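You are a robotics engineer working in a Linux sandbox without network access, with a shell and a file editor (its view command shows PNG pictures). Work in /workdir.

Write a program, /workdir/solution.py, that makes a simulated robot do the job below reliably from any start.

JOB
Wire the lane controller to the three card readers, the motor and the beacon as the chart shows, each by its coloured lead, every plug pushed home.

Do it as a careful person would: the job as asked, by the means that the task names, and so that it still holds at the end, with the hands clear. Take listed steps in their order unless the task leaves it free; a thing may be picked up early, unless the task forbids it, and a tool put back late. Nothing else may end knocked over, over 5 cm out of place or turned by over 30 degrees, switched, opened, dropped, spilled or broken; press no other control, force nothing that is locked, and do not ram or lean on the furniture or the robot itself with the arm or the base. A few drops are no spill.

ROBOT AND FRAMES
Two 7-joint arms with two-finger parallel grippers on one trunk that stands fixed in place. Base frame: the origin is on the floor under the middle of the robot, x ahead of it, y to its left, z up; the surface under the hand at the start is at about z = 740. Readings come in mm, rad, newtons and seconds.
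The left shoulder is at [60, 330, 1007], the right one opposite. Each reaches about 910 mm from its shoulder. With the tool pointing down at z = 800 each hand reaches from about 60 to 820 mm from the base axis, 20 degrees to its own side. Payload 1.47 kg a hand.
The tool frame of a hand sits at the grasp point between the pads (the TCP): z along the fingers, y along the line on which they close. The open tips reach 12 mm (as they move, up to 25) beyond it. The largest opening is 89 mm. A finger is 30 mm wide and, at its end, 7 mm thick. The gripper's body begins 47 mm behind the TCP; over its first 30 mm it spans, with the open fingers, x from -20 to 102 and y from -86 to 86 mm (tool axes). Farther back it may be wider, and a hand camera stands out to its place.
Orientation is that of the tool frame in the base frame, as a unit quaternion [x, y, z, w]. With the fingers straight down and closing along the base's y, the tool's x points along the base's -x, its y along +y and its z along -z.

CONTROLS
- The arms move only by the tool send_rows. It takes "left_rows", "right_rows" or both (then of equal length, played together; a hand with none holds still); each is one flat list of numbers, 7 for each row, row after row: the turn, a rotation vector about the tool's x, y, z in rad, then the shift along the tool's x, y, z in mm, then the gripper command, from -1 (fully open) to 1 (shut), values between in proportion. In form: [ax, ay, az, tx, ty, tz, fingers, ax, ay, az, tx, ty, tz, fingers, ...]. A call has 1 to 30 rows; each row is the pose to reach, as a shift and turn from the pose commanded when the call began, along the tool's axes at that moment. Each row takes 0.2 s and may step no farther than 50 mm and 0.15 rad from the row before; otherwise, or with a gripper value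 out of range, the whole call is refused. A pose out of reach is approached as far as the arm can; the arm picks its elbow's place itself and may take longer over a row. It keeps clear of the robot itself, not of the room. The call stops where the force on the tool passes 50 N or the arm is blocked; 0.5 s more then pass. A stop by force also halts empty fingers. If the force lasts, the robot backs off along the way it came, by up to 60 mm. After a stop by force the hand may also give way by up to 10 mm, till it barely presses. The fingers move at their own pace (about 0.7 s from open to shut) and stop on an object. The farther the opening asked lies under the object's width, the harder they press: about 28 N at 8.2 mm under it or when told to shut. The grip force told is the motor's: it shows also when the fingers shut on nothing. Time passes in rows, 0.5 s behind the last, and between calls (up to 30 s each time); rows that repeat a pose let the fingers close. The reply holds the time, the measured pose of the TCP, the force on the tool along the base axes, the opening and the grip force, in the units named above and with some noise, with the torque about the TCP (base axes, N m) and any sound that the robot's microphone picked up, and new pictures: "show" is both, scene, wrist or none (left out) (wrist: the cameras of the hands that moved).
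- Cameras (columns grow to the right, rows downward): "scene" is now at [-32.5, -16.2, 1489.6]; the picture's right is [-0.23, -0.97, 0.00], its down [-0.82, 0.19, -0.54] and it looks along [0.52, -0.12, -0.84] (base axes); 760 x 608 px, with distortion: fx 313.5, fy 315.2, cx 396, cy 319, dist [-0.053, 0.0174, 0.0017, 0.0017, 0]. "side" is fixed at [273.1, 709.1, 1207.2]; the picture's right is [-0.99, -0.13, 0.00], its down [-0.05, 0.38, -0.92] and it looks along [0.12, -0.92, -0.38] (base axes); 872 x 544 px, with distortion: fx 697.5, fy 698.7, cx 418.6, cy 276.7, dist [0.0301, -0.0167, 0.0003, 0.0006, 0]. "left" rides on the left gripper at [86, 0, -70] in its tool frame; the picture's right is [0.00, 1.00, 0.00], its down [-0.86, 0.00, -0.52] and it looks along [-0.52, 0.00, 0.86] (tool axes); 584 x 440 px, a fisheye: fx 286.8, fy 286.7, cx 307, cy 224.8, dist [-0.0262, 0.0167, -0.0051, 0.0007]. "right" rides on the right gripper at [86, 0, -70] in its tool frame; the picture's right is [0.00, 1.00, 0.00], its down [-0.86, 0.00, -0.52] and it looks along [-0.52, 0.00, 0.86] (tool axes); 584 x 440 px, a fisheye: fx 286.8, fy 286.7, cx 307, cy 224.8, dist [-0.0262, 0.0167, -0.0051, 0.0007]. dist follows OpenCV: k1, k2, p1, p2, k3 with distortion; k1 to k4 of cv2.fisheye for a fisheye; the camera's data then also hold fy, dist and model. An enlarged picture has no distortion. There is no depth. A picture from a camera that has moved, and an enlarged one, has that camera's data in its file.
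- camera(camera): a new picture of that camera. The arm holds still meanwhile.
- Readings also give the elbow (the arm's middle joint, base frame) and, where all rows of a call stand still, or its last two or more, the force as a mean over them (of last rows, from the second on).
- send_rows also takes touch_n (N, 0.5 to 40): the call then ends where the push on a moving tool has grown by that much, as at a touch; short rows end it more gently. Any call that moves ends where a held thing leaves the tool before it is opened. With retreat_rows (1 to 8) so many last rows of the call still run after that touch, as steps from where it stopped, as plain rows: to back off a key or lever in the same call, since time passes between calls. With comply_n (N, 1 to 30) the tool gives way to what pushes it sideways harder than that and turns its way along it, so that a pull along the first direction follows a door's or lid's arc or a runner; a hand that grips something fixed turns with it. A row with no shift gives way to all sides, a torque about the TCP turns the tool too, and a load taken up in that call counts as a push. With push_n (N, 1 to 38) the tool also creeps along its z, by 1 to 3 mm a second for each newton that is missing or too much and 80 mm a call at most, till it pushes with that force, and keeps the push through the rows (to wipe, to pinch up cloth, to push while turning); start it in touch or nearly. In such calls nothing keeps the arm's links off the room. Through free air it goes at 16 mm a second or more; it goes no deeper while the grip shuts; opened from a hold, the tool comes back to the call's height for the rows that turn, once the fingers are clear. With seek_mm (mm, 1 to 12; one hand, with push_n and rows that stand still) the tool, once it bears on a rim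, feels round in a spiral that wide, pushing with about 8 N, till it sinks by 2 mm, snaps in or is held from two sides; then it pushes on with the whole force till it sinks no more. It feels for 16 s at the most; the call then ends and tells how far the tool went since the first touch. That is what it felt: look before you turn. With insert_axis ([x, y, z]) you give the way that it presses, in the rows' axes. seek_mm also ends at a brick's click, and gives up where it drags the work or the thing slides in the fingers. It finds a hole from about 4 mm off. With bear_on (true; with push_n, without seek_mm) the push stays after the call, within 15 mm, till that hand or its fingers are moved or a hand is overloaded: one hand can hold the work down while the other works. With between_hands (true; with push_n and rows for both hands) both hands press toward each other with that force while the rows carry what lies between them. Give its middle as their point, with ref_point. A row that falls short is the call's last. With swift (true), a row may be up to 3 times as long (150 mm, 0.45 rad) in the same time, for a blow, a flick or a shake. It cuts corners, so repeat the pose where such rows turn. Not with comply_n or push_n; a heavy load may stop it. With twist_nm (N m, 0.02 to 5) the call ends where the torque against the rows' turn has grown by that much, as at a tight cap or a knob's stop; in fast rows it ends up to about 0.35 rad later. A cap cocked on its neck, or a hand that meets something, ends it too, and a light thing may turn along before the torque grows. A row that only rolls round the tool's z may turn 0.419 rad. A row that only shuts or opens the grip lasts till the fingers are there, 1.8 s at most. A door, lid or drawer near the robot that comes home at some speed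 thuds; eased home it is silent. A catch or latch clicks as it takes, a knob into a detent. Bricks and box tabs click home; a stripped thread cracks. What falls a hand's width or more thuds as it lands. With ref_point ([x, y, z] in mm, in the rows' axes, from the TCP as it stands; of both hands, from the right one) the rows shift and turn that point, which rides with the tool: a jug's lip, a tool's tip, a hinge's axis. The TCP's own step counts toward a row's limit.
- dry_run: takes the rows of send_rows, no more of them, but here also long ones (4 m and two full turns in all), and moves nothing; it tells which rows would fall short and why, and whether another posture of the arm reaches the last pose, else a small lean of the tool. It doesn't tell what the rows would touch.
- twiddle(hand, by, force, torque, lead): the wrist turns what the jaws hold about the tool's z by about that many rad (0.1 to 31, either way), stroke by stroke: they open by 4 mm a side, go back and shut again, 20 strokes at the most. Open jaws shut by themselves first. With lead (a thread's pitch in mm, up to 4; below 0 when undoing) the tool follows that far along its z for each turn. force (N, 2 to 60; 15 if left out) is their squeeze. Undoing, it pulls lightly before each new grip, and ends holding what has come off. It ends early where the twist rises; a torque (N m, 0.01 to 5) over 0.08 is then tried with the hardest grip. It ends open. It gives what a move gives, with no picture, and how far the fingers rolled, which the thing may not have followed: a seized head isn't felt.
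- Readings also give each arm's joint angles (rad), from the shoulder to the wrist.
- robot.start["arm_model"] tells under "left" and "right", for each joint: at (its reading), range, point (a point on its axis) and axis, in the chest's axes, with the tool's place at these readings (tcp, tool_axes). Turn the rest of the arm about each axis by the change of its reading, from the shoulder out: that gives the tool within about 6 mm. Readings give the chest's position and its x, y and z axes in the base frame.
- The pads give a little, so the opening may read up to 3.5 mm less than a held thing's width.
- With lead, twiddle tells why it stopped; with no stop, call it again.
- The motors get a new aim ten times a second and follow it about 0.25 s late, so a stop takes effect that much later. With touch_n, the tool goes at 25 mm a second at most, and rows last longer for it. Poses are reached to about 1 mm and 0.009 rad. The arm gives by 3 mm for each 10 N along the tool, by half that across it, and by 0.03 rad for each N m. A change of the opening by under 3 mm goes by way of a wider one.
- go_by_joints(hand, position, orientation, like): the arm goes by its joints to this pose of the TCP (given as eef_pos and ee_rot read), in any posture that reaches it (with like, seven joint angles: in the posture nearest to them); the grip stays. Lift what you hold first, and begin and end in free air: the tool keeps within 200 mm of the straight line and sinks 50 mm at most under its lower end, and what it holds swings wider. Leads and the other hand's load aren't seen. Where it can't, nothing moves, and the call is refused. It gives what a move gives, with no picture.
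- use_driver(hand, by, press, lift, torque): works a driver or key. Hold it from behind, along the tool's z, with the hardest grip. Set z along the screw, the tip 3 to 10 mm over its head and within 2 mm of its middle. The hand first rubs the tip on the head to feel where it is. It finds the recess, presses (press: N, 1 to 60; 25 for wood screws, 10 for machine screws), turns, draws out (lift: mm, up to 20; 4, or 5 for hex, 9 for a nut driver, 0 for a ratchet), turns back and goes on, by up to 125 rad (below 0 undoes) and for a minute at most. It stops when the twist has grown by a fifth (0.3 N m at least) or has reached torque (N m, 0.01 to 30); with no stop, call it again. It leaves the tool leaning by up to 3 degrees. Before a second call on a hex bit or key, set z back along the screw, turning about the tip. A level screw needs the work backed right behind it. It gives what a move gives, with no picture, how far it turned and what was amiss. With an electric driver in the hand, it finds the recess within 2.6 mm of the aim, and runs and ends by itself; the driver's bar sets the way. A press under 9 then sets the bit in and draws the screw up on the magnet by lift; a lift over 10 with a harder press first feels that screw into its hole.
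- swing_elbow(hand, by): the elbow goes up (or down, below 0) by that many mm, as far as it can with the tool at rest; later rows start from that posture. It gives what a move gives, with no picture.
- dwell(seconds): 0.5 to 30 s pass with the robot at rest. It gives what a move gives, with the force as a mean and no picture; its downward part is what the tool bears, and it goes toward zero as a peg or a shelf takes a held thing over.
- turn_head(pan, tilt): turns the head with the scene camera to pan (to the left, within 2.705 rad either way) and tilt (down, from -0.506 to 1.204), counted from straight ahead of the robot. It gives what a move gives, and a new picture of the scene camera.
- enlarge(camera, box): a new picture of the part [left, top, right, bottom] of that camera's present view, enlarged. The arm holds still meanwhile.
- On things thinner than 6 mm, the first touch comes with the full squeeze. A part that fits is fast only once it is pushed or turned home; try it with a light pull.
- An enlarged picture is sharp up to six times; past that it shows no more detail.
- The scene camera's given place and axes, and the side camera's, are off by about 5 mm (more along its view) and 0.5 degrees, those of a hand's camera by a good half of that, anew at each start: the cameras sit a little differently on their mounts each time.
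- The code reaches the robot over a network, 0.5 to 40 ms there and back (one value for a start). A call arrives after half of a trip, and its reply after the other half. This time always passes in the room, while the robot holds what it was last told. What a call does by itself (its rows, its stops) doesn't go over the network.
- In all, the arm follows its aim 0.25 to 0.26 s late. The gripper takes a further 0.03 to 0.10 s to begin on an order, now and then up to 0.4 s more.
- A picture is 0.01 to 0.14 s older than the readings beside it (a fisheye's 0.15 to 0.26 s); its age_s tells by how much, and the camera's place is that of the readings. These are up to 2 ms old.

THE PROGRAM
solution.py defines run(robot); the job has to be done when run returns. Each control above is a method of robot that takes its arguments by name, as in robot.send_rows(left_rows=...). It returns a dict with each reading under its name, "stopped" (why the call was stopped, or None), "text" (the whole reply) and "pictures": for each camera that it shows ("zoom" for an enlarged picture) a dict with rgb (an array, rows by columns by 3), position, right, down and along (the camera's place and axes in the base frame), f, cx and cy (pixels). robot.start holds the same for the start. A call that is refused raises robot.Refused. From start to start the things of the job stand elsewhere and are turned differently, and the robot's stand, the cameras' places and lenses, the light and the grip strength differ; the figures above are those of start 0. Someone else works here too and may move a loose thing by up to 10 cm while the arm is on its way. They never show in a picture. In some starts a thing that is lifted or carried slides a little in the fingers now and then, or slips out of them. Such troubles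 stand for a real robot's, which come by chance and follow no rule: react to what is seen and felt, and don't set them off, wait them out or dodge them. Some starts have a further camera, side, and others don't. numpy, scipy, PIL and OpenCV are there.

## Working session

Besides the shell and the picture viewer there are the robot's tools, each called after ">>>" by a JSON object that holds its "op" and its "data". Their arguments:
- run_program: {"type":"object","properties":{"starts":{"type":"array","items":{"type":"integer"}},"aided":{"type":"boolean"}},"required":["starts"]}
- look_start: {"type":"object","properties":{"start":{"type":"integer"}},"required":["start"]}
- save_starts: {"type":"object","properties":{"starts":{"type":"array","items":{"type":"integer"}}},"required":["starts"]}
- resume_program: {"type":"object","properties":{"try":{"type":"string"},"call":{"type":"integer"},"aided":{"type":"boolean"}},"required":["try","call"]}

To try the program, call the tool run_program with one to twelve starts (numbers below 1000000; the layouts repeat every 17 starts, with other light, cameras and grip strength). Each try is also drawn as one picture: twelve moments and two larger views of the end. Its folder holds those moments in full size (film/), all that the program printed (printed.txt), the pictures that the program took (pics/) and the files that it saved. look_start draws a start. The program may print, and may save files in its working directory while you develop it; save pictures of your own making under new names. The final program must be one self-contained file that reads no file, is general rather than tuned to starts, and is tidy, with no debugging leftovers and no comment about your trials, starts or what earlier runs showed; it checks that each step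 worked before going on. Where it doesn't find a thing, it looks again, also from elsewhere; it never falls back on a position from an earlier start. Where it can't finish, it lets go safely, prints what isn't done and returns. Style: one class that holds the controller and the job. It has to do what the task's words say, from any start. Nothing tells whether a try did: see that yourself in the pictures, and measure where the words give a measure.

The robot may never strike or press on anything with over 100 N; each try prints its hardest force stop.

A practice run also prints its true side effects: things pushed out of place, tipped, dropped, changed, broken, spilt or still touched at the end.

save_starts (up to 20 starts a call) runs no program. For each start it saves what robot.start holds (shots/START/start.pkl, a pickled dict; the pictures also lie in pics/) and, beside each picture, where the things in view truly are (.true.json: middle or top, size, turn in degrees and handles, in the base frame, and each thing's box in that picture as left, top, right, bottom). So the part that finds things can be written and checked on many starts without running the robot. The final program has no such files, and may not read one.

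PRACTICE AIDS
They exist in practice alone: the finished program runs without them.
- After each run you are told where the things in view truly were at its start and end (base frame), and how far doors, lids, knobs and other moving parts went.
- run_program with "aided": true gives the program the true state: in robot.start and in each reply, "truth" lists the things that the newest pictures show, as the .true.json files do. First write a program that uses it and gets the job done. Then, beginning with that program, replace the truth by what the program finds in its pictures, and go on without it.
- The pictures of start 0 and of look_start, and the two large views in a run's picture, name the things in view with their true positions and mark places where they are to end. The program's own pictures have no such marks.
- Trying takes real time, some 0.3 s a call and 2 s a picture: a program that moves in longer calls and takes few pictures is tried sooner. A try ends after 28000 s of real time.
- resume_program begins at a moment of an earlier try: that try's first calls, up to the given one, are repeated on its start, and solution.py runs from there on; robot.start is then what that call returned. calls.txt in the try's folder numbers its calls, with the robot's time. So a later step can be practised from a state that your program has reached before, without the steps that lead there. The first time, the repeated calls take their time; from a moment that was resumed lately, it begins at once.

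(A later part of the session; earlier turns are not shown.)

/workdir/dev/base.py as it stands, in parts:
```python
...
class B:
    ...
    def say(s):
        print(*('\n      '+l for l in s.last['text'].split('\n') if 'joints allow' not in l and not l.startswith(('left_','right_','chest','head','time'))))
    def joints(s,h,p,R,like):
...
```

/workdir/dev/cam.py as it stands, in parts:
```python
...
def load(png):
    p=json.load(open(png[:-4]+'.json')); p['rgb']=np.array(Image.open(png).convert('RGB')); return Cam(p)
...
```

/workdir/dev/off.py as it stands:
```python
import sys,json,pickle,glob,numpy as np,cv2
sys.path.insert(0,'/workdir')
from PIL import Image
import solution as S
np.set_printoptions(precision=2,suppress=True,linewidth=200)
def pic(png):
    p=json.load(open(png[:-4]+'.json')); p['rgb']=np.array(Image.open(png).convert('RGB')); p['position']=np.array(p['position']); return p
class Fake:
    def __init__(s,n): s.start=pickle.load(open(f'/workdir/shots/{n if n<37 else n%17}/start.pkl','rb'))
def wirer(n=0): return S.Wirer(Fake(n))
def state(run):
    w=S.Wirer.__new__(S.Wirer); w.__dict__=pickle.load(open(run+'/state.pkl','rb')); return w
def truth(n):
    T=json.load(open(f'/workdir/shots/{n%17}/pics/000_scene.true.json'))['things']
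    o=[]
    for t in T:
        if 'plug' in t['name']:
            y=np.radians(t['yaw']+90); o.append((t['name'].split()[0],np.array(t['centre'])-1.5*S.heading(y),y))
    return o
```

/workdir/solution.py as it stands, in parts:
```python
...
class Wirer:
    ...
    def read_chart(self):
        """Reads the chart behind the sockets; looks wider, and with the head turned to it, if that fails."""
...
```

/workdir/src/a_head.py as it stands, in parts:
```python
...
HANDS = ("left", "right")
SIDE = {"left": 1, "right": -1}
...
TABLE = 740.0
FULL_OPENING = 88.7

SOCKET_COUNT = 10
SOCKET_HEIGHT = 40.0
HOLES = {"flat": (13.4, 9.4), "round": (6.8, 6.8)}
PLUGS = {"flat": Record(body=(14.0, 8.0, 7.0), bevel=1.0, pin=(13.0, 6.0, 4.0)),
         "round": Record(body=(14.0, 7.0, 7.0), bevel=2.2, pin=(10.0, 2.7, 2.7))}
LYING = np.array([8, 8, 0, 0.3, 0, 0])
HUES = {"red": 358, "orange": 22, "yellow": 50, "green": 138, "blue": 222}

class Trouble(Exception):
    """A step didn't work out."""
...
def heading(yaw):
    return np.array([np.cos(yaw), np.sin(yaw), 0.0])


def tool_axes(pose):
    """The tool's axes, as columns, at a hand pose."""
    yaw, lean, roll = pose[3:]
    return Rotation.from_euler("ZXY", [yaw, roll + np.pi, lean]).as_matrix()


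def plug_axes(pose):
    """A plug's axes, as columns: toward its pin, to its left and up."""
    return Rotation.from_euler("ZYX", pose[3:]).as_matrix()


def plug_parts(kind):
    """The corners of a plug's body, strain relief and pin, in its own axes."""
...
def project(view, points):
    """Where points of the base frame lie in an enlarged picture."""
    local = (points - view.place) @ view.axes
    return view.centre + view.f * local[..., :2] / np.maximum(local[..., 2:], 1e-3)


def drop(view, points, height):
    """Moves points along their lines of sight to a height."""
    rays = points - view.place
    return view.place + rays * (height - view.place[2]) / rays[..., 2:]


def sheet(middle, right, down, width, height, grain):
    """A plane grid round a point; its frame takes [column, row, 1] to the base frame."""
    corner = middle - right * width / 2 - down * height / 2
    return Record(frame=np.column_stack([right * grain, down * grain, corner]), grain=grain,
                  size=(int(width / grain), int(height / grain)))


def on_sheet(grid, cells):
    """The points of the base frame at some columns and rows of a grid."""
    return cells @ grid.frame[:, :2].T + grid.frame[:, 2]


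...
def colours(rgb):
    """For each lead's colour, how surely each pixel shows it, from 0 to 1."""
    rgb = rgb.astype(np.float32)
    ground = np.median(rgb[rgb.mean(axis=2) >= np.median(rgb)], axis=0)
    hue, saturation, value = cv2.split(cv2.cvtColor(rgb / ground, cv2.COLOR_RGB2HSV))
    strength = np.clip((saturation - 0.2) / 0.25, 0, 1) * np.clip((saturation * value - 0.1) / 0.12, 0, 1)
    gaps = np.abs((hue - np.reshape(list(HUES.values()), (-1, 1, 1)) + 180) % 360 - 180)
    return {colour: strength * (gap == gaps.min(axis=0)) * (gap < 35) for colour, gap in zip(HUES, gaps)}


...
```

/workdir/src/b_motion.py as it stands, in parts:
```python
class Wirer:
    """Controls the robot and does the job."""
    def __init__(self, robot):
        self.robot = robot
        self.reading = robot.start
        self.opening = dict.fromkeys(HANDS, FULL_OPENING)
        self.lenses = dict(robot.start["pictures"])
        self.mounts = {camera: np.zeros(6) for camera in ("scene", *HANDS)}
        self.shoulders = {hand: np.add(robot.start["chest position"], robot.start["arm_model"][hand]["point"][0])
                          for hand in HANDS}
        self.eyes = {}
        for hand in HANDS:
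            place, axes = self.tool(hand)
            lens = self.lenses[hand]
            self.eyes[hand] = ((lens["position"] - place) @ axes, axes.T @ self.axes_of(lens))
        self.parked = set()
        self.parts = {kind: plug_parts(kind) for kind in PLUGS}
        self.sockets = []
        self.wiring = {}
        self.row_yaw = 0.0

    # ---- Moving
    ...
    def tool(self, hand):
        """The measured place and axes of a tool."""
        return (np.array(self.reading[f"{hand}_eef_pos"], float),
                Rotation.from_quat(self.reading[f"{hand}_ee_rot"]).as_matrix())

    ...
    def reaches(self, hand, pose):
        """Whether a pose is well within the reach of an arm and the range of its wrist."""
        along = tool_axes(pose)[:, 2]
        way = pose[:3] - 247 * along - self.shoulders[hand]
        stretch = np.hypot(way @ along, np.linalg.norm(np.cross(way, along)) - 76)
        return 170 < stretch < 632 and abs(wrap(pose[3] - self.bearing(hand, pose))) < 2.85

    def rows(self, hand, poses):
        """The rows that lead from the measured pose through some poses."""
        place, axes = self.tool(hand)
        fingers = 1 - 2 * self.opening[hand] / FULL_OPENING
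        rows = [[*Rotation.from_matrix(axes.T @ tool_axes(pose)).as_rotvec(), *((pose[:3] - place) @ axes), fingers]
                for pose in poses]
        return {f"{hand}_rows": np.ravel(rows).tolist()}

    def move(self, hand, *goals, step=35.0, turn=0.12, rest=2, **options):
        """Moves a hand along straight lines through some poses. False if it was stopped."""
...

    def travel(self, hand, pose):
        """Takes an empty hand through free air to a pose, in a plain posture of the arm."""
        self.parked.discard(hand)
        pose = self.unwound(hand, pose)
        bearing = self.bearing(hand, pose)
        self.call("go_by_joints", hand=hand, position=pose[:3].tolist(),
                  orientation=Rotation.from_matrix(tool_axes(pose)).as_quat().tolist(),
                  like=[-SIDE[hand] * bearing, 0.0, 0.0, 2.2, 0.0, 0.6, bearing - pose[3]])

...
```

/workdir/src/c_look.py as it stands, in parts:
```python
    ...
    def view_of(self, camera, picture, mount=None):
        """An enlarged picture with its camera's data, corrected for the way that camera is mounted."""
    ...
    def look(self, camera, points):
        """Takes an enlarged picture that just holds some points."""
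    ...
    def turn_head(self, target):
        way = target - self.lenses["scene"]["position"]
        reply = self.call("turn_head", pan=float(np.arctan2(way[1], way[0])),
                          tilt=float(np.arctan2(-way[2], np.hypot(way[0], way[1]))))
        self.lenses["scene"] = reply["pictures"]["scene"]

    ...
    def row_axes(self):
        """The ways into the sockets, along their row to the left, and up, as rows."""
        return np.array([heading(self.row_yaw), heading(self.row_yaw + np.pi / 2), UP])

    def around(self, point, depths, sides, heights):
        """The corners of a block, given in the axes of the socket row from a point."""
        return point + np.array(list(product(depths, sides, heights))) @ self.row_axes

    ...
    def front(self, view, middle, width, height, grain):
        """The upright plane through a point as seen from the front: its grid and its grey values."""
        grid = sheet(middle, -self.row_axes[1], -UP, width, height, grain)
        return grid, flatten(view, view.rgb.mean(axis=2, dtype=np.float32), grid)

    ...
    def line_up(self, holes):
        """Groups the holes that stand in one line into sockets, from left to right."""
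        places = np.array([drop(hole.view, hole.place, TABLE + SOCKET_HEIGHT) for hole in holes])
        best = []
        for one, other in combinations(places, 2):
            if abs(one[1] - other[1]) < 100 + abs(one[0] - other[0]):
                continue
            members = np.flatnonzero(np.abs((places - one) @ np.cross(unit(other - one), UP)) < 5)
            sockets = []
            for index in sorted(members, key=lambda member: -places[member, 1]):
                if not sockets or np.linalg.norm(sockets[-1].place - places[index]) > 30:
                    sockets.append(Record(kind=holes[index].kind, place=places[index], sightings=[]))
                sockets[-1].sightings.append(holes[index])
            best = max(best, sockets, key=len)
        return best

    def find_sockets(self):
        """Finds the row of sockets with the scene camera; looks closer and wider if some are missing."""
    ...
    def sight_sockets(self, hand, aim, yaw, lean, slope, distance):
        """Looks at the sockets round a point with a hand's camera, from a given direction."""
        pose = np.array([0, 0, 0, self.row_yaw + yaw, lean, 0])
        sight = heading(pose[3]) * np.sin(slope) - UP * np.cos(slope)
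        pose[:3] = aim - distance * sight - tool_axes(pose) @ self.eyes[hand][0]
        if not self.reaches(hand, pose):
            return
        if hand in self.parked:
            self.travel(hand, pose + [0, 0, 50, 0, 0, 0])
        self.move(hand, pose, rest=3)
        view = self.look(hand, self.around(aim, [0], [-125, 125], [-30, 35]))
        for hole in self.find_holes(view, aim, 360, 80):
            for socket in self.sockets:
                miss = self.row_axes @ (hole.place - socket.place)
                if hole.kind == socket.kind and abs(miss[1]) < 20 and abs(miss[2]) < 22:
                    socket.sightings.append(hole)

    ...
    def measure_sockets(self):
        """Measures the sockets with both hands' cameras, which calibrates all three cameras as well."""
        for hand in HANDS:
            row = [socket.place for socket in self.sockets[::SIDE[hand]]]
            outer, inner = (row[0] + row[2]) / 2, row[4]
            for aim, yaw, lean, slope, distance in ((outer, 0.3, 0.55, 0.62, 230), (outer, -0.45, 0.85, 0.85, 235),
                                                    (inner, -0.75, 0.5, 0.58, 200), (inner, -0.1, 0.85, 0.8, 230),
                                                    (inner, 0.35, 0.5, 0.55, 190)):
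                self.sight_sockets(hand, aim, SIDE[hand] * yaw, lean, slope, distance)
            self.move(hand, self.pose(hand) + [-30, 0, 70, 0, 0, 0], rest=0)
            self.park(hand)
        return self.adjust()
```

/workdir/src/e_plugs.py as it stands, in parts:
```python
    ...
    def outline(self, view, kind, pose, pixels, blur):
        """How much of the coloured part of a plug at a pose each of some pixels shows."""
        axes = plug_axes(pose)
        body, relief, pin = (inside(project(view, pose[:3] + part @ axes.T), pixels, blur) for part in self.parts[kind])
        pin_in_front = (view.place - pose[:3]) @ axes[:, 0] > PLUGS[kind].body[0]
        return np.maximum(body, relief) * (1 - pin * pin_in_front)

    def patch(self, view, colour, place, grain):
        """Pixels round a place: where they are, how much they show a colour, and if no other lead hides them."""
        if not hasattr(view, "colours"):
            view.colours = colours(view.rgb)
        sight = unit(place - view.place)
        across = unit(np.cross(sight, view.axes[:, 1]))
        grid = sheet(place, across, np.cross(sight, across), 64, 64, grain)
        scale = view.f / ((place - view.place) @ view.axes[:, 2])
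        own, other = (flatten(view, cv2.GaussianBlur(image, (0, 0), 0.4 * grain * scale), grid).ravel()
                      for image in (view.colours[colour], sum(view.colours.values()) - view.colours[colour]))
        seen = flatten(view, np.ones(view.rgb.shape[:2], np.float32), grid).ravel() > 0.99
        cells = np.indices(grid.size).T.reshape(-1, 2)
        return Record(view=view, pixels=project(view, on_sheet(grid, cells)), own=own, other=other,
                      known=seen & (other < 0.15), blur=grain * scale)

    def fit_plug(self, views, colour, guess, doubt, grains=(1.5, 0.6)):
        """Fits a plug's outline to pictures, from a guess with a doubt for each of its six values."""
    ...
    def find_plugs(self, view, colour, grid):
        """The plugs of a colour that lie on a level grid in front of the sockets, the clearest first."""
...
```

View /workdir/v/t.png

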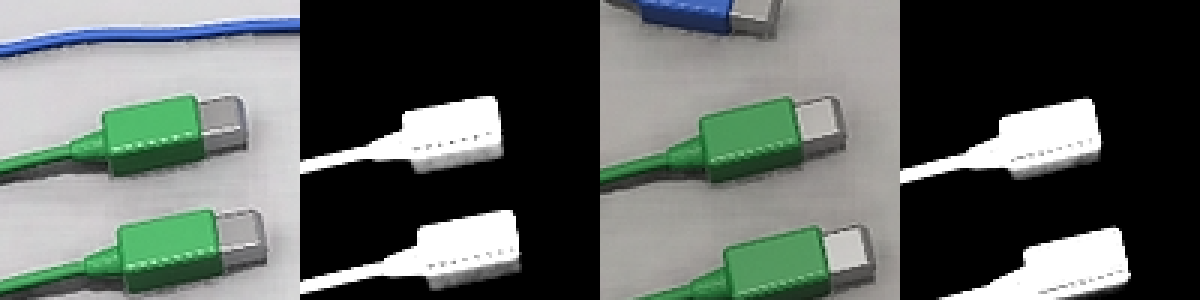

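```bash
cd /workdir; rm -f v/t.png; sed -i 's/np.clip((saturation \* value - 0.1) \/ 0.12, 0, 1)/np.clip((saturation * value - 0.06) \/ 0.08, 0, 1)/' src/a_head.py
python3 - <<'E'
s=open('/workdir/src/a_head.py').read()
s=s.replace('''HUES = {''','''PROPPED = np.array([8, 8, 4, 0.3, 0.15, 0])
HUES = {''')
s=s.replace('''FULL_OPENING = 88.7
''','''FULL_OPENING = 88.7
FINGER_LENGTH = 24.5
FINGER_HALF_WIDTH = 15.0
''')
s=s.replace('''def plug_axes(''','''def gripper_outline(opening):
    """Points on the outside of a gripper and its camera, in the tool's axes."""
    half = opening / 2
    profile = np.array([[15, half + 7, 24.5], [15, half + 8, 17], [15, half + 14, 15], [15, half + 17, -15],
                        [10, half + 51, -42], [28, 52, -47], [40, 42, -150]])
    side = np.vstack([np.linspace(one, other, 6) for one, other in zip(profile, profile[1:])])
    camera = list(product((72, 90, 108), (-15, 15), (-66,)))
    return np.vstack([side * [x, y, 1] for x, y in product((-1, 1), repeat=2)] + [camera])


def plug_axes(''')
open('/workdir/src/a_head.py','w').write(s)
s=open('/workdir/src/b_motion.py').read()
a=s.index('    def travel')
s=s[:a]+'''    def reach(self, hand, *goals, **options):
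        """Moves a hand through some poses and makes sure that it got there."""
        if not self.move(hand, *goals, **options):
            raise Trouble(f"the {hand} hand was stopped: {self.reading['stopped']}")
        if np.linalg.norm(self.pose(hand)[:3] - goals[-1][:3]) > 5:
            raise Trouble(f"the {hand} hand fell short")

    def set_fingers(self, hand, opening):
        self.opening[hand] = opening
        self.move(hand, self.pose(hand), rest=3)

    def park(self, hand):
        """Takes an empty hand up and to its own side, out of the scene camera's view of the table."""
        if hand in self.parked:
            return
        pose = np.array([300, SIDE[hand] * 500, TABLE + 280, 0, 0, 0])
        posture = [-0.15, -0.7, -0.35, 2.45, -0.23, 1.35, -0.38]
        here = self.pose(hand)
        if here[2] < TABLE + 200:
            above = np.array([*here[:2], max(here[2], TABLE + 120), *here[3:]])
            self.move(hand, above, pose, step=45, turn=0.14, rest=0)
        if np.abs(np.subtract(self.reading[f"{hand}_joint angles"], posture)).max() > 0.7:
            self.call("go_by_joints", hand=hand, position=pose[:3].tolist(), like=posture,
                      orientation=Rotation.from_matrix(tool_axes(pose)).as_quat().tolist())
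        self.parked.add(hand)

    def approach(self, hand, pose):
        """Brings an empty hand down to a pose above the table, with the other one out of the way."""
        self.park(HANDS[1 - HANDS.index(hand)])
        above = np.array([*pose[:2], max(pose[2], TABLE + 130), *pose[3:]])
        self.reach(hand, *([above, pose] if hand in self.parked else [pose]), step=45, turn=0.14, rest=3)

'''
s=s.replace('''        self.wiring = {}
''','''        self.wiring = {}
        self.held = None
''')
open('/workdir/src/b_motion.py','w').write(s)
s=open('/workdir/src/c_look.py').read()
s=s.replace('''        if hand in self.parked:
            self.travel(hand, pose + [0, 0, 50, 0, 0, 0])
        self.move(hand, pose, rest=3)
''','''        self.approach(hand, pose)
''').replace('''            self.move(hand, self.pose(hand) + [-30, 0, 70, 0, 0, 0], rest=0)
''','').replace("sightings=[]))","sightings=[], wired=False))")
open('/workdir/src/c_look.py','w').write(s)
E
cat > src/f_hands.py <<'E'
    # ---- Handling plugs

    def depth(self, points):
        """How far points lie beyond the sockets' faces; below zero in front of them."""
        return (points - self.row_middle) @ self.row_axes[0]

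    def clears_boxes(self, pose, opening):
        """Whether a gripper at a pose keeps off the boxes, the things on their tops and the wired plugs."""
        points = pose[:3] + gripper_outline(opening) @ tool_axes(pose).T
        depth, height = self.depth(points), points[:, 2] - TABLE
        blocked = (depth > -3) & (height < 73) | (depth > 8) & (height < 108)
        for socket in self.sockets:
            if socket.wired:
                blocked |= (depth > -48) & (height < 50) & (np.abs((points - socket.place) @ self.row_axes[1]) < 11)
        return not blocked.any()

    @staticmethod
    def hold_for(lean, raised=0.0):
        """A grip on a plug's body, with the fingertips just off the table and just behind its front."""
        ahead = FINGER_HALF_WIDTH * np.cos(lean) + FINGER_LENGTH * np.sin(lean) - 11.5
        below = FINGER_LENGTH * np.cos(lean) + FINGER_HALF_WIDTH * np.sin(lean) - 5.2 + raised
        return Record(lean=lean, offset=np.array([ahead, 0, -below]) @ tool_axes([0, 0, 0, 0, lean, 0]))

    @staticmethod
    def hand_at(plug_pose, hold):
        """The pose of a hand that has a plug at some pose."""
        pose = np.array([0, 0, 0, plug_pose[3], hold.lean - plug_pose[4], plug_pose[5]])
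        pose[:3] = plug_pose[:3] - tool_axes(pose) @ hold.offset
        return pose

    def plug_in(self, hand, hold):
        """The pose of the plug in a hand."""
        pose = self.pose(hand)
        return np.array([*(pose[:3] + tool_axes(pose) @ hold.offset), pose[3], hold.lean - pose[4], pose[5]])

    def hold_on(self, hand, plug_pose):
        """The grip that a hand has on a plug at some pose, which the pads keep in their middle."""
        pose = self.pose(hand)
        return Record(lean=pose[4] + plug_pose[4], offset=(plug_pose[:3] - pose[:3]) @ tool_axes(pose) * [1, 0, 1])

    def seat(self, socket, back=0.0, up=0.0):
        """The pose of a plug that is home in a socket, or so far back and up from there."""
        place = self.around(socket.place, [-PLUGS[socket.kind].body[0] - back], [0], [up])[0]
        return np.array([*place, self.row_yaw, 0, 0])

    def crowding(self, view, plug):
        """The area of leads that lies where the fingers would come down beside a plug."""
        patch = self.patch(view, plug.colour, plug.pose[:3], 1.0)
        foreign = patch.own * (self.outline(view, plug.kind, plug.pose, patch.pixels, patch.blur) < 0.02) + patch.other
        along, across, _ = ((drop(view, patch.points, TABLE + 4) - plug.pose[:3]) @ plug_axes(plug.pose)).T
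        return float(((foreign > 0.5) & (-20 < along) & (along < 13) & (5 < abs(across)) & (abs(across) < 21)).sum())

    def inspect(self, hand, plug, hold):
        """Measures a lying plug with a hand's camera, from behind and from the front."""
        views = []
        for back, span in ((105, 70), (0, 40)):
            grip = self.hand_at(plug.pose, hold)
            vantage = grip + [*(-back * heading(grip[3])[:2]), 62, 0, 0, 0]
            self.approach(hand, vantage)
            views.append(self.look(hand, self.around(plug.pose[:3], [-span, span], [-span, span], [0])))
            if back:
                grid = sheet(plug.pose[:3], *self.row_axes[:2], 2 * span, 2 * span, 0.7)
                seen = [other for other in self.find_plugs(views[0], plug.colour, grid)
                        if np.linalg.norm(other.pose[:3] - plug.pose[:3]) < 20]
                if not seen:
                    raise Trouble(f"a {plug.colour} plug is no longer where it was seen")
                plug = seen[0]
        plug = self.fit_plug(views, plug.colour, plug.pose, PROPPED)
        plug.crowding = max(self.crowding(view, plug) for view in views)
        return plug

    def pick(self, hand, plug, lean):
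        """Takes a lying plug by its body."""
        self.opening[hand] = 25
        plug = self.inspect(hand, plug, self.hold_for(lean))
        self.note('inspected', plug)
        if abs(plug.pose[2] - TABLE - 7) < 1.5 and abs(plug.pose[4]) < 0.06:
            plug.pose[[2, 4]] = TABLE + 7, 0
        grip = self.hand_at(plug.pose, self.hold_for(lean, 3.2 * (plug.crowding > 10)))
        self.reach(hand, grip + [0, 0, 22, 0, 0, 0], rest=1)
        self.reach(hand, grip, step=4, touch_n=4)
        self.move(hand, grip)
        self.held = Record(hand=hand, colour=plug.colour, kind=plug.kind, hold=self.hold_on(hand, plug.pose))
        self.set_fingers(hand, 0)
        self.note('gripped', self.see_held())

    def see_held(self):
        held = self.held
        guess = self.plug_in(held.hand, held.hold)
        view = self.look(held.hand, self.around(guess[:3], [-30, 30], [-30, 30], [0]))
        one = self.fit_plug([view], held.colour, guess, PROPPED)
        two = self.fit_plug([view], held.colour, guess, PROPPED * [1, 1, 0, 1, 1, 1])
        for p in one, two:
            p.pose[:3] = (p.pose[:3] - guess[:3]) @ plug_axes(guess)
            p.pose[3:] -= guess[3:]
        return one, two

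    def carry(self, plug_pose):
        """Lifts the held plug over the wired ones and brings it down to a pose, without tugging its lead."""
        hand, hold = self.held.hand, self.held.hold
        start, end = self.plug_in(hand, hold), np.array(plug_pose)
        start[2:], end[2] = (TABLE + 68, start[3], 0, 0), TABLE + 68
        way = [start, *(pose - [*(max(self.depth(pose[:3]) + 60, 0) * self.row_axes[0]), 0, 0, 0] for pose in (start, end)),
               end, plug_pose]
        self.reach(hand, *(self.hand_at(pose, hold) for pose in way), step=12, turn=0.1, touch_n=5)

    def insert(self, socket):
        """Pushes the held plug home."""
        hand, pin = self.held.hand, PLUGS[socket.kind].pin[0]
        self.carry(self.seat(socket, pin + 17))
        self.note('carried', self.see_held())
        ready = self.hand_at(self.seat(socket, pin + 2.5), self.held.hold)
        self.reach(hand, ready, step=4, touch_n=5)
        self.move(hand, ready)
        self.note('ready', self.plug_in(hand, self.held.hold) - self.seat(socket))
        reply = self.call("send_rows", **self.rows(hand, [self.pose(hand)] * 30), push_n=15, seek_mm=4,
                          insert_axis=(self.row_axes[0] @ self.tool(hand)[1]).tolist())
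        self.note('pushed', self.plug_in(hand, self.held.hold) - self.seat(socket), text=True)
        if "snap" not in reply["text"]:
            raise Trouble("no snap")
        socket.wired = True
        self.let_go(hand)

    def let_go(self, hand):
        """Opens a hand a little and draws it up and off the boxes."""
        self.held = None
        self.set_fingers(hand, 25)
        self.move(hand, self.pose(hand) + [*(-6 * self.row_axes[0, :2]), 35, 0, 0, 0], step=12, rest=0)

E
cat > src/g_job.py <<'E'
    # ---- The job

    def survey(self):
        """Finds the loose plugs with the scene camera."""
        for hand in HANDS:
            self.park(hand)
        plugs, middle = [], np.array([*self.row_middle[:2], TABLE + 7])
        for side in (230, -230):
            view = self.look("scene", self.around(middle, [-360, 30], [side - 280, side + 280], [0]))
            grid = sheet(self.around(middle, [-190], [side], [0])[0], *self.row_axes[:2], 440, 700, 1.0)
            for colour, sockets in self.wiring.items():
                for plug in [] if all(socket.wired for socket in sockets) else self.find_plugs(view, colour, grid):
                    plug.crowding = self.crowding(view, plug)
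                    plugs.append(plug)
        distinct = []
        for plug in sorted(plugs, key=lambda plug: -plug.fit):
            mates = [other for other in distinct if other.colour == plug.colour]
            if (len(mates) < sum(not socket.wired for socket in self.wiring[plug.colour])
                    and all(np.linalg.norm(plug.pose[:3] - mate.pose[:3]) > 11 for mate in mates)):
                distinct.append(plug)
        return distinct

    def ways(self, plug, plugs):
        """Yields the ways to wire a plug at once, each with its cost."""
        sockets = self.wiring[plug.colour]
        mate = next((other for other in plugs if other.colour == plug.colour and other is not plug), None)
        for socket, hand, lean in product(sockets, HANDS, (0.26, 0.42)):
            hold = self.hold_for(lean)
            grip = self.hand_at(plug.pose, hold)
            if socket.wired or not (self.clears_boxes(grip, 25) and self.reaches(hand, grip)
                                    and self.reaches(hand, self.hand_at(self.seat(socket), hold))):
                continue
            cost = -self.depth(plug.pose[:3]) + 2 * plug.crowding + 2000 * plug.hidden + 300 * lean
            cost -= 0.05 * SIDE[hand] * socket.place[1]
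            if mate:
                other = sockets[sockets[0] is socket]
                plug_side = (plug.pose[:3] - mate.pose[:3]) @ plug_axes(plug.pose)[:, 1]
                cost += 150 * (plug_side * (socket.place - other.place) @ self.row_axes[1] < 0)
            else:
                cost -= 300
            yield Record(cost=cost, plug=plug, socket=socket, hand=hand, lean=lean)

    def prepare(self):
        for hand in HANDS:
            self.park(hand)
        self.turn_head(np.array([620, -60, TABLE + 30]))
        self.find_sockets()
        self.turn_head(self.row_middle - 100 * self.row_axes[0])
        self.measure_sockets()
        self.wiring = self.read_chart()

    def work(self):
        self.prepare()
        for _ in range(12):
            plugs = self.survey()
            self.note('survey', plugs)
            way = min((way for plug in plugs for way in self.ways(plug, plugs)), key=lambda way: way.cost, default=None)
            if way is None:
                break
            self.note('way', way)
            try:
                self.pick(way.hand, way.plug, way.lean)
                self.insert(way.socket)
            except Trouble as trouble:
                print(trouble)
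                self.let_go(way.hand)


E
cat > src/z_debug.py <<'E'
import pickle
np.set_printoptions(precision=2,suppress=True,linewidth=220)
def _fmt(w,x):
    if isinstance(x,(list,tuple)): return ''.join('\n      '+_fmt(w,y) for y in x)
    if hasattr(x,'fit'): return '%s %s fit %.2f hid %.2f cr %s'%(x.colour,np.round(x.pose*[1,1,1,57.3,57.3,57.3],1),x.fit,x.hidden,getattr(x,'crowding',''))
    if hasattr(x,'socket'): return '%s -> socket %s %s lean %.2f cost %.0f'%(_fmt(w,x.plug),x.socket and [id(s) for s in w.sockets].index(id(x.socket)),x.hand,x.lean,x.cost)
    if isinstance(x,np.ndarray) and x.shape==(6,): return str(np.round(x*[1,1,1,57.3,57.3,57.3],1))
    return str(x)
def note(w,tag,x=None,text=False):
    r=w.reading; h=next((h for h in HANDS if h not in w.parked),'left')
    print('#%d t%.0f'%(w.n,r['time']),tag,_fmt(w,x),'' if tag in('survey','way') else '| w %s F %s'%(r[h+'_width'],r[h+'_force']))
    if text: print(*('      '+l+'\n' for l in r['text'].split('\n') if l and 'joints allow' not in l and not l.startswith(('left_','right_','chest','head','time'))),end='')
    if tag=='survey':
        d=dict(w.__dict__); d['robot']=None
        d['sockets'],d['wiring']=pickle.loads(pickle.dumps((w.sockets,w.wiring)))
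        for s in d['sockets']: s.sightings=[]
        d['reading']={k:v for k,v in r.items() if k!='pictures'}
        pickle.dump(d,open('state_%03d.pkl'%w.n,'wb'))
_call=Wirer.call
def call(w,control,**a):
    w.n=getattr(w,'n',0)+1
    r=_call(w,control,**a)
    heard=[l for l in r['text'].split('\n') if l.startswith('heard')]
    if r['stopped'] or heard: print('   #%d'%w.n,control,r['stopped'],heard,{h:(r[h+'_force'],r[h+'_width']) for h in HANDS if h+'_rows' in a})
    return r
Wirer.note=note; Wirer.call=call; Wirer.n=0
def run(robot):
    w=Wirer(robot)
    w.work()
    print('wired',[int(s.wired) for s in w.sockets])
    print('.\n'*30)
E
python3 - <<'E'
s=open('/workdir/src/e_plugs.py').read()
s=s.replace('''        cells = np.indices(grid.size).T.reshape(-1, 2)
        return Record(view=view, pixels=project(view, on_sheet(grid, cells)), own=own, other=other,''','''        points = on_sheet(grid, np.indices(grid.size).T.reshape(-1, 2))
        return Record(view=view, points=points, pixels=project(view, points), own=own, other=other,''')
open('/workdir/src/e_plugs.py','w').write(s)
E
cat > build.sh <<'E'
#!/bin/bash
cd /workdir; cat src/[a-g]_*.py src/${1:-z_debug}.py > solution.py; python3 -c "import solution"
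E
chmod +x build.sh; ./build.sh
```

```text
(no output)
```

>>> {"op": "run_program", "data": {"starts": [3]}}

```text
start 3: the program ran to its end; ended at 402 s after 159 calls; force stops 0; side effects: none; picture: runs/010_start3/film.png
truly, at the start (base frame, mm): yellow lead middle [596.0, 38.0, 743.0]; yellow plug middle [600.0, -103.0, 747.0], turned -151.0 degrees; yellow plug middle [635.0, -84.0, 747.0], turned -151.0 degrees; green lead middle [452.0, 238.0, 743.0]; green plug middle [452.0, 98.0, 747.0], turned -172.0 degrees; green plug middle [491.0, 104.0, 747.0], turned -172.0 degrees; blue lead middle [552.0, 148.0, 743.0]; blue plug middle [527.0, -7.0, 747.0], turned 178.0 degrees; blue plug middle [567.0, -8.0, 747.0], turned 178.0 degrees; red lead middle [482.0, -255.0, 743.0]; red plug middle [490.0, -118.0, 747.0], turned -12.0 degrees; red plug middle [529.0, -126.0, 747.0], turned -12.0 degrees; orange lead middle [616.0, -335.0, 743.0]; orange plug middle [559.0, -210.0, 747.0], turned 16.0 degrees; orange plug middle [598.0, -199.0, 747.0], turned 16.0 degrees
truly, at the end (base frame, mm): yellow lead middle [576.0, 132.0, 763.0]; yellow plug middle [702.0, 22.0, 781.0], turned -90.0 degrees; yellow plug middle [702.0, 200.0, 780.0], turned -90.0 degrees; green lead middle [452.0, 238.0, 743.0]; green plug middle [452.0, 98.0, 747.0], turned -172.0 degrees; green plug middle [491.0, 104.0, 747.0], turned -172.0 degrees; blue lead middle [550.0, 148.0, 743.0]; blue plug middle [527.0, -7.0, 747.0], turned 178.0 degrees; blue plug middle [567.0, -8.0, 747.0], turned 178.0 degrees; red lead middle [481.0, -254.0, 743.0]; red plug middle [490.0, -118.0, 747.0], turned -12.0 degrees; red plug middle [529.0, -126.0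, 747.0], turned -12.0 degrees; orange lead middle [569.0, -226.0, 758.0]; orange plug middle [701.0, -162.0, 779.0], turned -90.0 degrees; orange plug middle [701.0, -280.0, 779.0], turned -90.0 degrees
d 0.00 cr 0.0
      blue [567.3  -6.8 747.  268.9   0.    0. ] fit 0.91 hid 0.00 cr 0.0
      green [491.2 105.1 747.  278.6   0.    0. ] fit 0.91 hid 0.01 cr 50.0
      red [ 529.1 -126.7  747.    78.2    0.     0. ] fit 0.88 hid 0.00 cr 0.0
      red [ 490.1 -118.6  747.    77.9    0.     0. ] fit 0.88 hid 0.00 cr 0.0
      green [451.8  99.3 747.  279.2   0.    0. ] fit 0.87 hid 0.00 cr 0.0 
#138 t336 way blue [567.3  -6.8 747.  268.9   0.    0. ] fit 0.91 hid 0.00 cr 0.0 -> socket 0 left lean 0.26 cost 211 
the left hand fell short
#144 t353 survey 
      blue [527.3  -6.  747.  268.2   0.    0. ] fit 0.92 hid 0.00 cr 0.0
      blue [567.3  -6.7 747.  268.9   0.    0. ] fit 0.91 hid 0.00 cr 0.0
      green [491.2 105.1 747.  278.4   0.    0. ] fit 0.91 hid 0.01 cr 51.0
      red [ 490.1 -118.6  747.    77.9    0.     0. ] fit 0.88 hid 0.00 cr 0.0
      red [ 529.1 -126.8  747.    78.2    0.     0. ] fit 0.88 hid 0.00 cr 0.0
      green [451.7  99.4 747.  279.4   0.    0. ] fit 0.87 hid 0.00 cr 0.0 
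#144 t353 way blue [567.3  -6.7 747.  268.9   0.    0. ] fit 0.91 hid 0.00 cr 0.0 -> socket 0 left lean 0.26 cost 211 
the left hand fell short
#150 t372 survey 
      blue [527.3  -6.  747.  268.2   0.    0. ] fit 0.91 hid 0.00 cr 0.0
      blue [567.3  -6.8 747.  268.9   0.    0. ] fit 0.91 hid 0.00 cr 0.0
      green [491.2 105.1 747.  278.5   0.    0. ] fit 0.91 hid 0.01 cr 50.0
      red [ 529.1 -126.7  747.    78.2    0.     0. ] fit 0.88 hid 0.00 cr 0.0
      red [ 490.1 -118.6  747.    77.9    0.     0. ] fit 0.88 hid 0.00 cr 0.0
      green [451.8  99.3 747.  279.2   0.    0. ] fit 0.87 hid 0.00 cr 0.0 
#150 t372 way blue [567.3  -6.8 747.  268.9   0.    0. ] fit 0.91 hid 0.00 cr 0.0 -> socket 0 left lean 0.26 cost 211 
the left hand fell short
#156 t388 survey 
      blue [527.3  -6.  747.  268.2   0.    0. ] fit 0.91 hid 0.00 cr 0.0
      blue [567.3  -6.7 747.  268.9   0.    0. ] fit 0.91 hid 0.00 cr 0.0
      green [491.2 105.2 747.  278.6   0.    0. ] fit 0.90 hid 0.01 cr 51.0
      red [ 529.1 -126.7  747.    78.2    0.     0. ] fit 0.88 hid 0.00 cr 0.0
      green [451.8  99.5 747.  279.1   0.    0. ] fit 0.88 hid 0.00 cr 0.0
      red [ 490.1 -118.6  747.    77.9    0.     0. ] fit 0.87 hid 0.00 cr 0.0 
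#156 t388 way blue [567.3  -6.7 747.  268.9   0.    0. ] fit 0.91 hid 0.00 cr 0.0 -> socket 0 left lean 0.26 cost 211 
the left hand fell short
wired [0, 1, 0, 1, 0, 0, 0, 1, 1, 0]
.
.
.
.
.
.
.
.
.
.
.
.
.
.
.
.
.
.
.
.
.
.
.
.
.
.
.
.
.
.
```

```bash
cd /workdir; cat > dev/log.sh <<'E'
#!/bin/bash
# print a run's log without the survey lists
awk '/survey/{s=1;next} /^ *#|^[a-zA-Z]/{s=0} !s' runs/$1/printed.txt | grep -v '^\.*$' | cut -c1-${2:-260}
E
chmod +x dev/log.sh; dev/log.sh 010_start3 | head -90
```

```text
#32 t45 way yellow [634.2 -82.5 747.  299.4   0.    0. ] fit 0.91 hid 0.00 cr 0.0 -> socket 1 left lean 0.26 cost 149 
the left hand fell short
#38 t71 way yellow [634.3 -82.5 747.  299.5   0.    0. ] fit 0.91 hid 0.00 cr 0.0 -> socket 1 left lean 0.26 cost 149 
the left hand fell short
#44 t93 way yellow [634.3 -82.6 747.  299.6   0.    0. ] fit 0.91 hid 0.00 cr 0.0 -> socket 1 left lean 0.26 cost 149 
the left hand fell short
#50 t115 way yellow [634.3 -82.6 747.  299.7   0.    0. ] fit 0.91 hid 0.00 cr 0.0 -> socket 1 left lean 0.26 cost 149 
#54 t135 inspected yellow [634.1 -82.5 747.6 299.1   3.1   0. ] fit 0.89 hid 0.00 cr 13.0 | w 24.6 F [0.3, 0.6, 0.6]
#59 t142 gripped 
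      yellow [ 1.1 -0.6  3.6 -0.4  2.6  0. ] fit 0.86 hid 0.00 cr 
      yellow [-0.6 -0.6  0.  -0.5  4.2  0. ] fit 0.86 hid 0.00 cr  | w 16.1 F [0.2, 0.4, 0.2]
#62 t159 carried 
      yellow [-2.3 -0.5 -2.7 -0.1  2.6  0. ] fit 0.91 hid 0.00 cr 
      yellow [-0.8 -0.5  0.  -0.1  0.1  0. ] fit 0.90 hid 0.00 cr  | w 16.1 F [-1.0, 0.6, 0.1]
#64 t163 ready [-15.3  -0.4  -0.8  -0.2   0.    0. ] | w 16.1 F [-0.1, -0.1, 0.2]
   #65 send_rows stopped in row 19 (left hand): it sank and bears again, or is held from two sides; the commanded pose is now the measured one ['heard: snap'] {'left': ([-1.0, 0.5, 0.3], 16.1)}
#65 t167 pushed [ 0.3  0.2  0.7 -0.2  3.   0.4] | w 16.1 F [-1.0, 0.5, 0.3]
      the left tool went since the first touch: [7.0, -0.1, 1.5]
       heard: snap
       stopped in row 19 (left hand): it sank and bears again, or is held from two sides; the commanded pose is now the measured one
#71 t175 way yellow [600.2 105.1 747.  292.2   0.    0. ] fit 0.91 hid 0.00 cr 0.0 -> socket 3 left lean 0.26 cost -109 
#75 t190 inspected yellow [599.8 105.2 747.2 291.6   2.1   0. ] fit 0.85 hid 0.00 cr 0.0 | w 25.1 F [0.8, -0.2, -0.2]
#80 t197 gripped 
      yellow [ 0.4 -0.8  1.1 -0.1  0.8  0. ] fit 0.89 hid 0.00 cr 
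      yellow [-0.2 -0.8 -0.  -0.1  1.6  0. ] fit 0.89 hid 0.00 cr  | w 15.9 F [-0.4, -0.5, 0.6]
#83 t208 carried 
      yellow [-2.8 -0.5 -3.5 -0.   2.5  0. ] fit 0.90 hid 0.00 cr 
      yellow [-0.8 -0.5 -0.  -0.1 -0.7  0. ] fit 0.90 hid 0.00 cr  | w 15.9 F [-0.4, 0.6, 0.3]
#85 t212 ready [-16.1  -0.6  -0.4   0.2   0.3  -0.3] | w 15.9 F [0.1, -0.1, -1.3]
   #86 send_rows stopped in row 16 (left hand): it sank and bears again, or is held from two sides; the commanded pose is now the measured one ['heard: snap'] {'left': ([-0.5, 1.3, -0.7], 15.9)}
#86 t216 pushed [0.9 0.2 0.9 0.6 2.5 1.2] | w 15.9 F [-0.5, 1.3, -0.7]
      the left tool went since the first touch: [9.0, -0.5, 1.1]
       heard: snap
       stopped in row 16 (left hand): it sank and bears again, or is held from two sides; the commanded pose is now the measured one
#91 t223 way orange [ 597.6 -199.5  747.   104.9    0.     0. ] fit 0.89 hid 0.00 cr 0.0 -> socket 8 right lean 0.26 cost 181 
#95 t236 inspected orange [ 598.1 -199.1  746.4  106.1    6.1    0. ] fit 0.82 hid 0.04 cr 0.0 | w 24.7 F [-0.3, -0.2, -0.2]
#100 t242 gripped 
      orange [ 1.5 -0.4  8.6  0.3  8.1  0. ] fit 0.86 hid 0.00 cr 
      orange [-1.9 -0.4 -0.2  0.5  9.8  0. ] fit 0.83 hid 0.00 cr  | w 14.3 F [-0.3, 0.0, -0.4]
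#103 t253 carried 
      orange [-2.9 -0.3 -4.9  0.5  1.3  0. ] fit 0.87 hid 0.00 cr 
      orange [-0.8 -0.2 -0.   0.5 -2.1  0. ] fit 0.86 hid 0.00 cr  | w 14.3 F [0.2, -0.2, -0.7]
#105 t258 ready [-12.5  -0.4  -0.   -0.1   0.1   0. ] | w 14.3 F [-0.2, -0.5, 0.2]
   #106 send_rows stopped in row 13 (right hand): it sank and bears again, or is held from two sides; the commanded pose is now the measured one ['heard: snap'] {'right': ([-1.2, 0.2, -0.9], 14.3)}
#106 t261 pushed [ 0.3  0.2 -2.6 -0.1  3.   0.1] | w 14.3 F [-1.2, 0.2, -0.9]
      the right tool went since the first touch: [9.0, 0.4, 0.1]
       heard: snap
       stopped in row 13 (right hand): it sank and bears again, or is held from two sides; the commanded pose is now the measured one
#111 t266 way orange [ 559.4 -212.4  747.    98.5    0.     0. ] fit 0.90 hid 0.00 cr 0.0 -> socket 7 right lean 0.26 cost -75 
the right hand fell short
#117 t286 way orange [ 559.4 -212.4  747.    98.5    0.     0. ] fit 0.90 hid 0.00 cr 0.0 -> socket 7 right lean 0.26 cost -75 
#121 t300 inspected orange [ 559.8 -212.1  747.    99.8    6.     0. ] fit 0.84 hid 0.00 cr 0.0 | w 25.3 F [0.5, 0.7, -0.4]
#126 t307 gripped 
      orange [ 2.2 -0.2  7.   1.5  7.   0. ] fit 0.84 hid 0.00 cr 
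      orange [-0.3 -0.2 -0.   1.5  8.5  0. ] fit 0.83 hid 0.00 cr  | w 14.4 F [0.1, -0.5, -0.3]
#129 t318 carried 
      orange [-1.8 -0.7 -5.4  0.6  0.5  0. ] fit 0.88 hid 0.00 cr 
      orange [ 0.4 -0.6  0.   0.3 -2.7  0. ] fit 0.86 hid 0.00 cr  | w 14.4 F [-0.6, 0.3, -0.3]
#131 t323 ready [-12.   -0.8   0.4  -0.1  -0.2   0.1] | w 14.4 F [0.3, 0.2, 0.2]
   #132 send_rows stopped in row 17 (right hand): it sank and bears again, or is held from two sides; the commanded pose is now the measured one ['heard: snap'] {'right': ([0.0, 0.3, -0.4], 14.4)}
#132 t327 pushed [-0.4  0.2 -1.5 -0.   3.  -0.3] | w 14.4 F [0.0, 0.3, -0.4]
      the right tool went since the first touch: [6.8, 0.3, 1.7]
       heard: snap
       stopped in row 17 (right hand): it sank and bears again, or is held from two sides; the commanded pose is now the measured one
#138 t336 way blue [567.3  -6.8 747.  268.9   0.    0. ] fit 0.91 hid 0.00 cr 0.0 -> socket 0 left lean 0.26 cost 211 
the left hand fell short
#144 t353 way blue [567.3  -6.7 747.  268.9   0.    0. ] fit 0.91 hid 0.00 cr 0.0 -> socket 0 left lean 0.26 cost 211 
the left hand fell short
#150 t372 way blue [567.3  -6.8 747.  268.9   0.    0. ] fit 0.91 hid 0.00 cr 0.0 -> socket 0 left lean 0.26 cost 211 
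the left hand fell short
#156 t388 way blue [567.3  -6.7 747.  268.9   0.    0. ] fit 0.91 hid 0.00 cr 0.0 -> socket 0 left lean 0.26 cost 211 
the left hand fell short
wired [0, 1, 0, 1, 0, 0, 0, 1, 1, 0]
```

View /workdir/runs/010_start3/film.png

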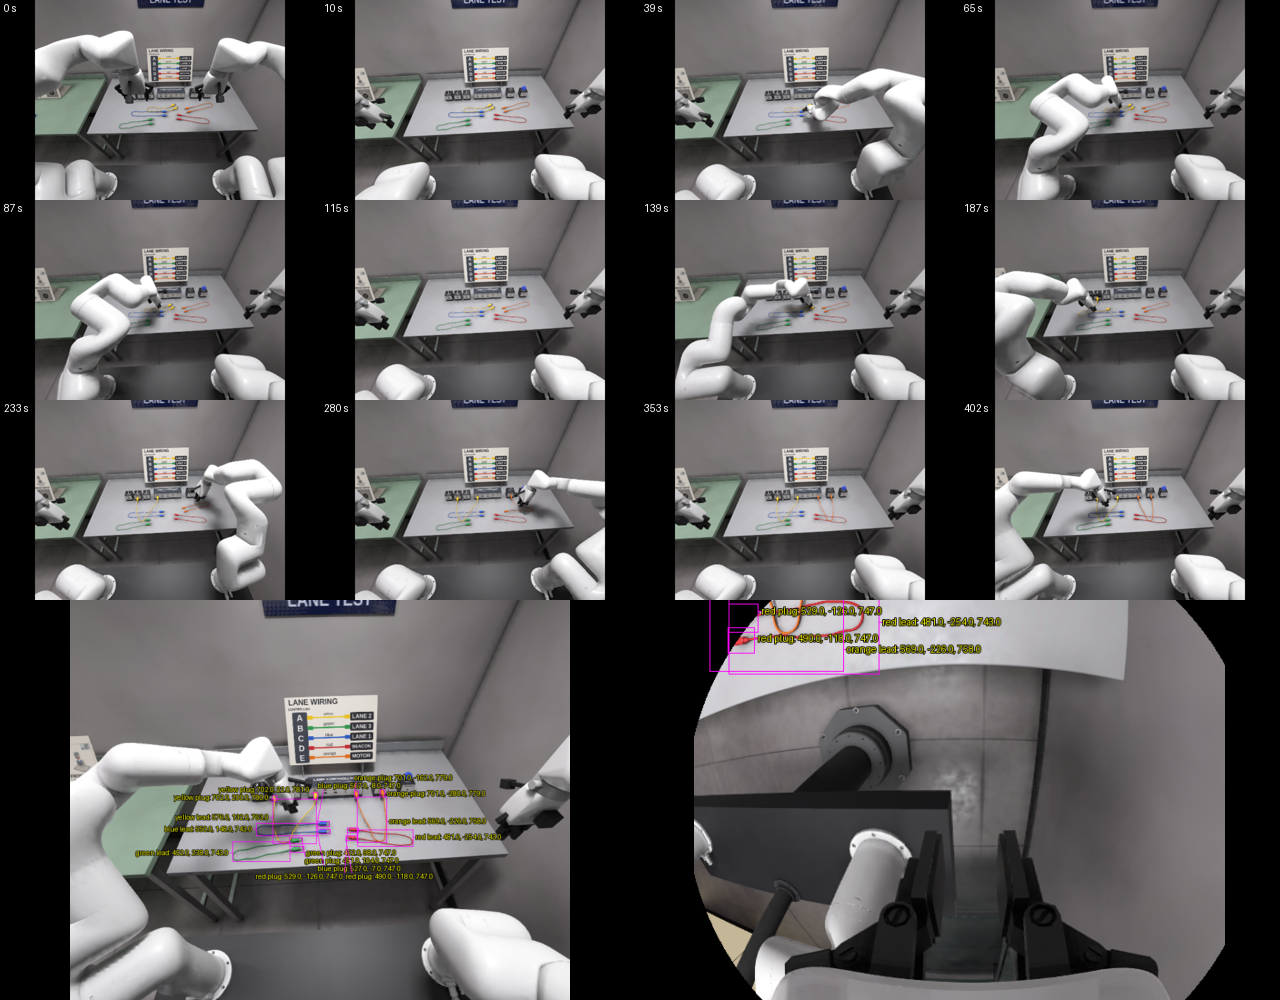

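```bash
cd /workdir; ls runs/010_start3/pics | grep png | tr '\n' ' '; sed -n '32,70p' runs/010_start3/calls.txt | tr '\n' ';'; cat runs/010_start3/pics/067_zoom.json; ls runs/010_start3
```

```text
000_left.png 000_right.png 000_scene.png 000_side.png 004_scene.png 005_zoom.png 006_zoom.png 007_zoom.png 008_scene.png 010_zoom.png 013_zoom.png 015_zoom.png 017_zoom.png 020_zoom.png 024_zoom.png 026_zoom.png 028_zoom.png 031_zoom.png 033_zoom.png 036_zoom.png 037_zoom.png 039_zoom.png 046_zoom.png 047_zoom.png 055_zoom.png 056_zoom.png 064_zoom.png 065_zoom.png 069_zoom.png 071_zoom.png 077_zoom.png 081_zoom.png 091_zoom.png 092_zoom.png 095_zoom.png 097_zoom.png 102_zoom.png 106_zoom.png 114_zoom.png 115_zoom.png 118_zoom.png 120_zoom.png 125_zoom.png 129_zoom.png 137_zoom.png 138_zoom.png 144_zoom.png 145_zoom.png 148_zoom.png 150_zoom.png 155_zoom.png 159_zoom.png 168_zoom.png 169_zoom.png 175_zoom.png 176_zoom.png 182_zoom.png 183_zoom.png 188_zoom.png 189_zoom.png 32 54.5 s enlarge;33 64.6 s send_rows;34 66.7 s send_rows;35 67.8 s send_rows;36 71.2 s send_rows;37 71.2 s enlarge;38 77.0 s enlarge;39 86.8 s send_rows;40 88.2 s send_rows;41 89.3 s send_rows;42 92.8 s send_rows;43 92.8 s enlarge;44 98.4 s enlarge;45 108.8 s send_rows;46 110.1 s send_rows;47 111.2 s send_rows;48 114.7 s send_rows;49 114.8 s enlarge;50 121.9 s enlarge;51 132.1 s send_rows;52 132.1 s enlarge;53 135.3 s send_rows;54 135.4 s enlarge;55 137.1 s send_rows;56 139.3 s send_rows;57 140.4 s send_rows;58 141.9 s send_rows;59 141.9 s enlarge;60 151.4 s send_rows;61 159.3 s send_rows;62 159.4 s enlarge;63 161.9 s send_rows;64 163.0 s send_rows;65 167.3 s send_rows;66 168.8 s send_rows;67 169.9 s send_rows;68 173.1 s send_rows;69 174.7 s go_by_joints;70 174.7 s enlarge;calls.txt
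film
film.png
pics
printed.txt
solution.py
state_032.pkl
state_038.pkl
state_044.pkl
state_050.pkl
state_071.pkl
state_091.pkl
state_111.pkl
state_117.pkl
state_138.pkl
state_144.pkl
state_150.pkl
state_156.pklcat: runs/010_start3/pics/067_zoom.json: No such file or directory
```

```bash
cd /workdir; cat >> dev/off.py <<'E'
def st(run,k=None):
    f=sorted(glob.glob(f'/workdir/runs/{run}/state_*.pkl'))[0] if k is None else f'/workdir/runs/{run}/state_{k:03d}.pkl'
    w=S.Wirer.__new__(S.Wirer); w.__dict__=pickle.load(open(f,'rb')); w.parts={k:S.plug_parts(k) for k in S.PLUGS}; w.run_=run; return w
def vw(w,cam,k): return w.view_of(cam,pic(f'/workdir/runs/{w.run_}/pics/{k:03d}_zoom.png'))
def overlay(w,v,kind,pose,size=420,span=34,mask=None):
    c=S.project(v,pose[:3]); r=span*v.f/((pose[:3]-v.place)@v.axes[:,2]); s=size/2/r
    M=np.array([[s,0,size/2-s*c[0]],[0,s,size/2-s*c[1]]])
    src=v.rgb if mask is None else np.dstack([(S.colours(v.rgb)[mask]*200).astype(np.uint8)]*3)
    im=cv2.warpAffine(src,M,(size,size),flags=cv2.INTER_CUBIC)
    for part in w.parts[kind]:
        P=S.project(v,pose[:3]+part@S.plug_axes(pose).T)@M[:,:2].T+M[:,2]
        cv2.polylines(im,[cv2.convexHull((P*16).astype(np.int32))],True,(255,0,255),1,cv2.LINE_AA,4)
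    return im
def save(rows): 
    W=max(sum(i.shape[1] for i in r) for r in rows)
    Image.fromarray(np.vstack([np.pad(np.hstack(r),((0,0),(0,W-sum(i.shape[1] for i in r)),(0,0))) for r in rows])).save('/workdir/v/t.png')
E
python3 - <<'E'
import sys,time; sys.path.insert(0,'dev')
from off import *
w=st('010_start3'); rows=[]
for cam,col,ks,g in (('left','yellow',(95,97,102,106),[599.8,105.2,747,5.09,0,0]),('right','orange',(118,120,125,129),[598.1,-199.1,747,1.85,0,0])):
    V=[vw(w,cam,k) for k in ks]; kind=w.wiring[col][0].kind
    p=w.fit_plug(V[:2],col,np.array(g),S.LYING); print(p.pose,p.fit)
    sk=w.sockets[3 if cam=='left' else 8]
    rows.append([overlay(w,v,kind,p.pose) for v in V[:3]]+[overlay(w,V[3],kind,w.seat(sk,S.PLUGS[kind].pin[0]+17))])
    rows.append([overlay(w,v,kind,p.pose,mask=col) for v in V[:3]]+[overlay(w,V[3],kind,w.seat(sk,S.PLUGS[kind].pin[0]+17),mask=col)])
save(rows)
E
```

```text
[599.84 105.07 747.     5.09   0.     0.  ] 0.8506133413484872
[ 598.11 -199.2   747.      1.85    0.      0.  ] 0.8210518247375127
```

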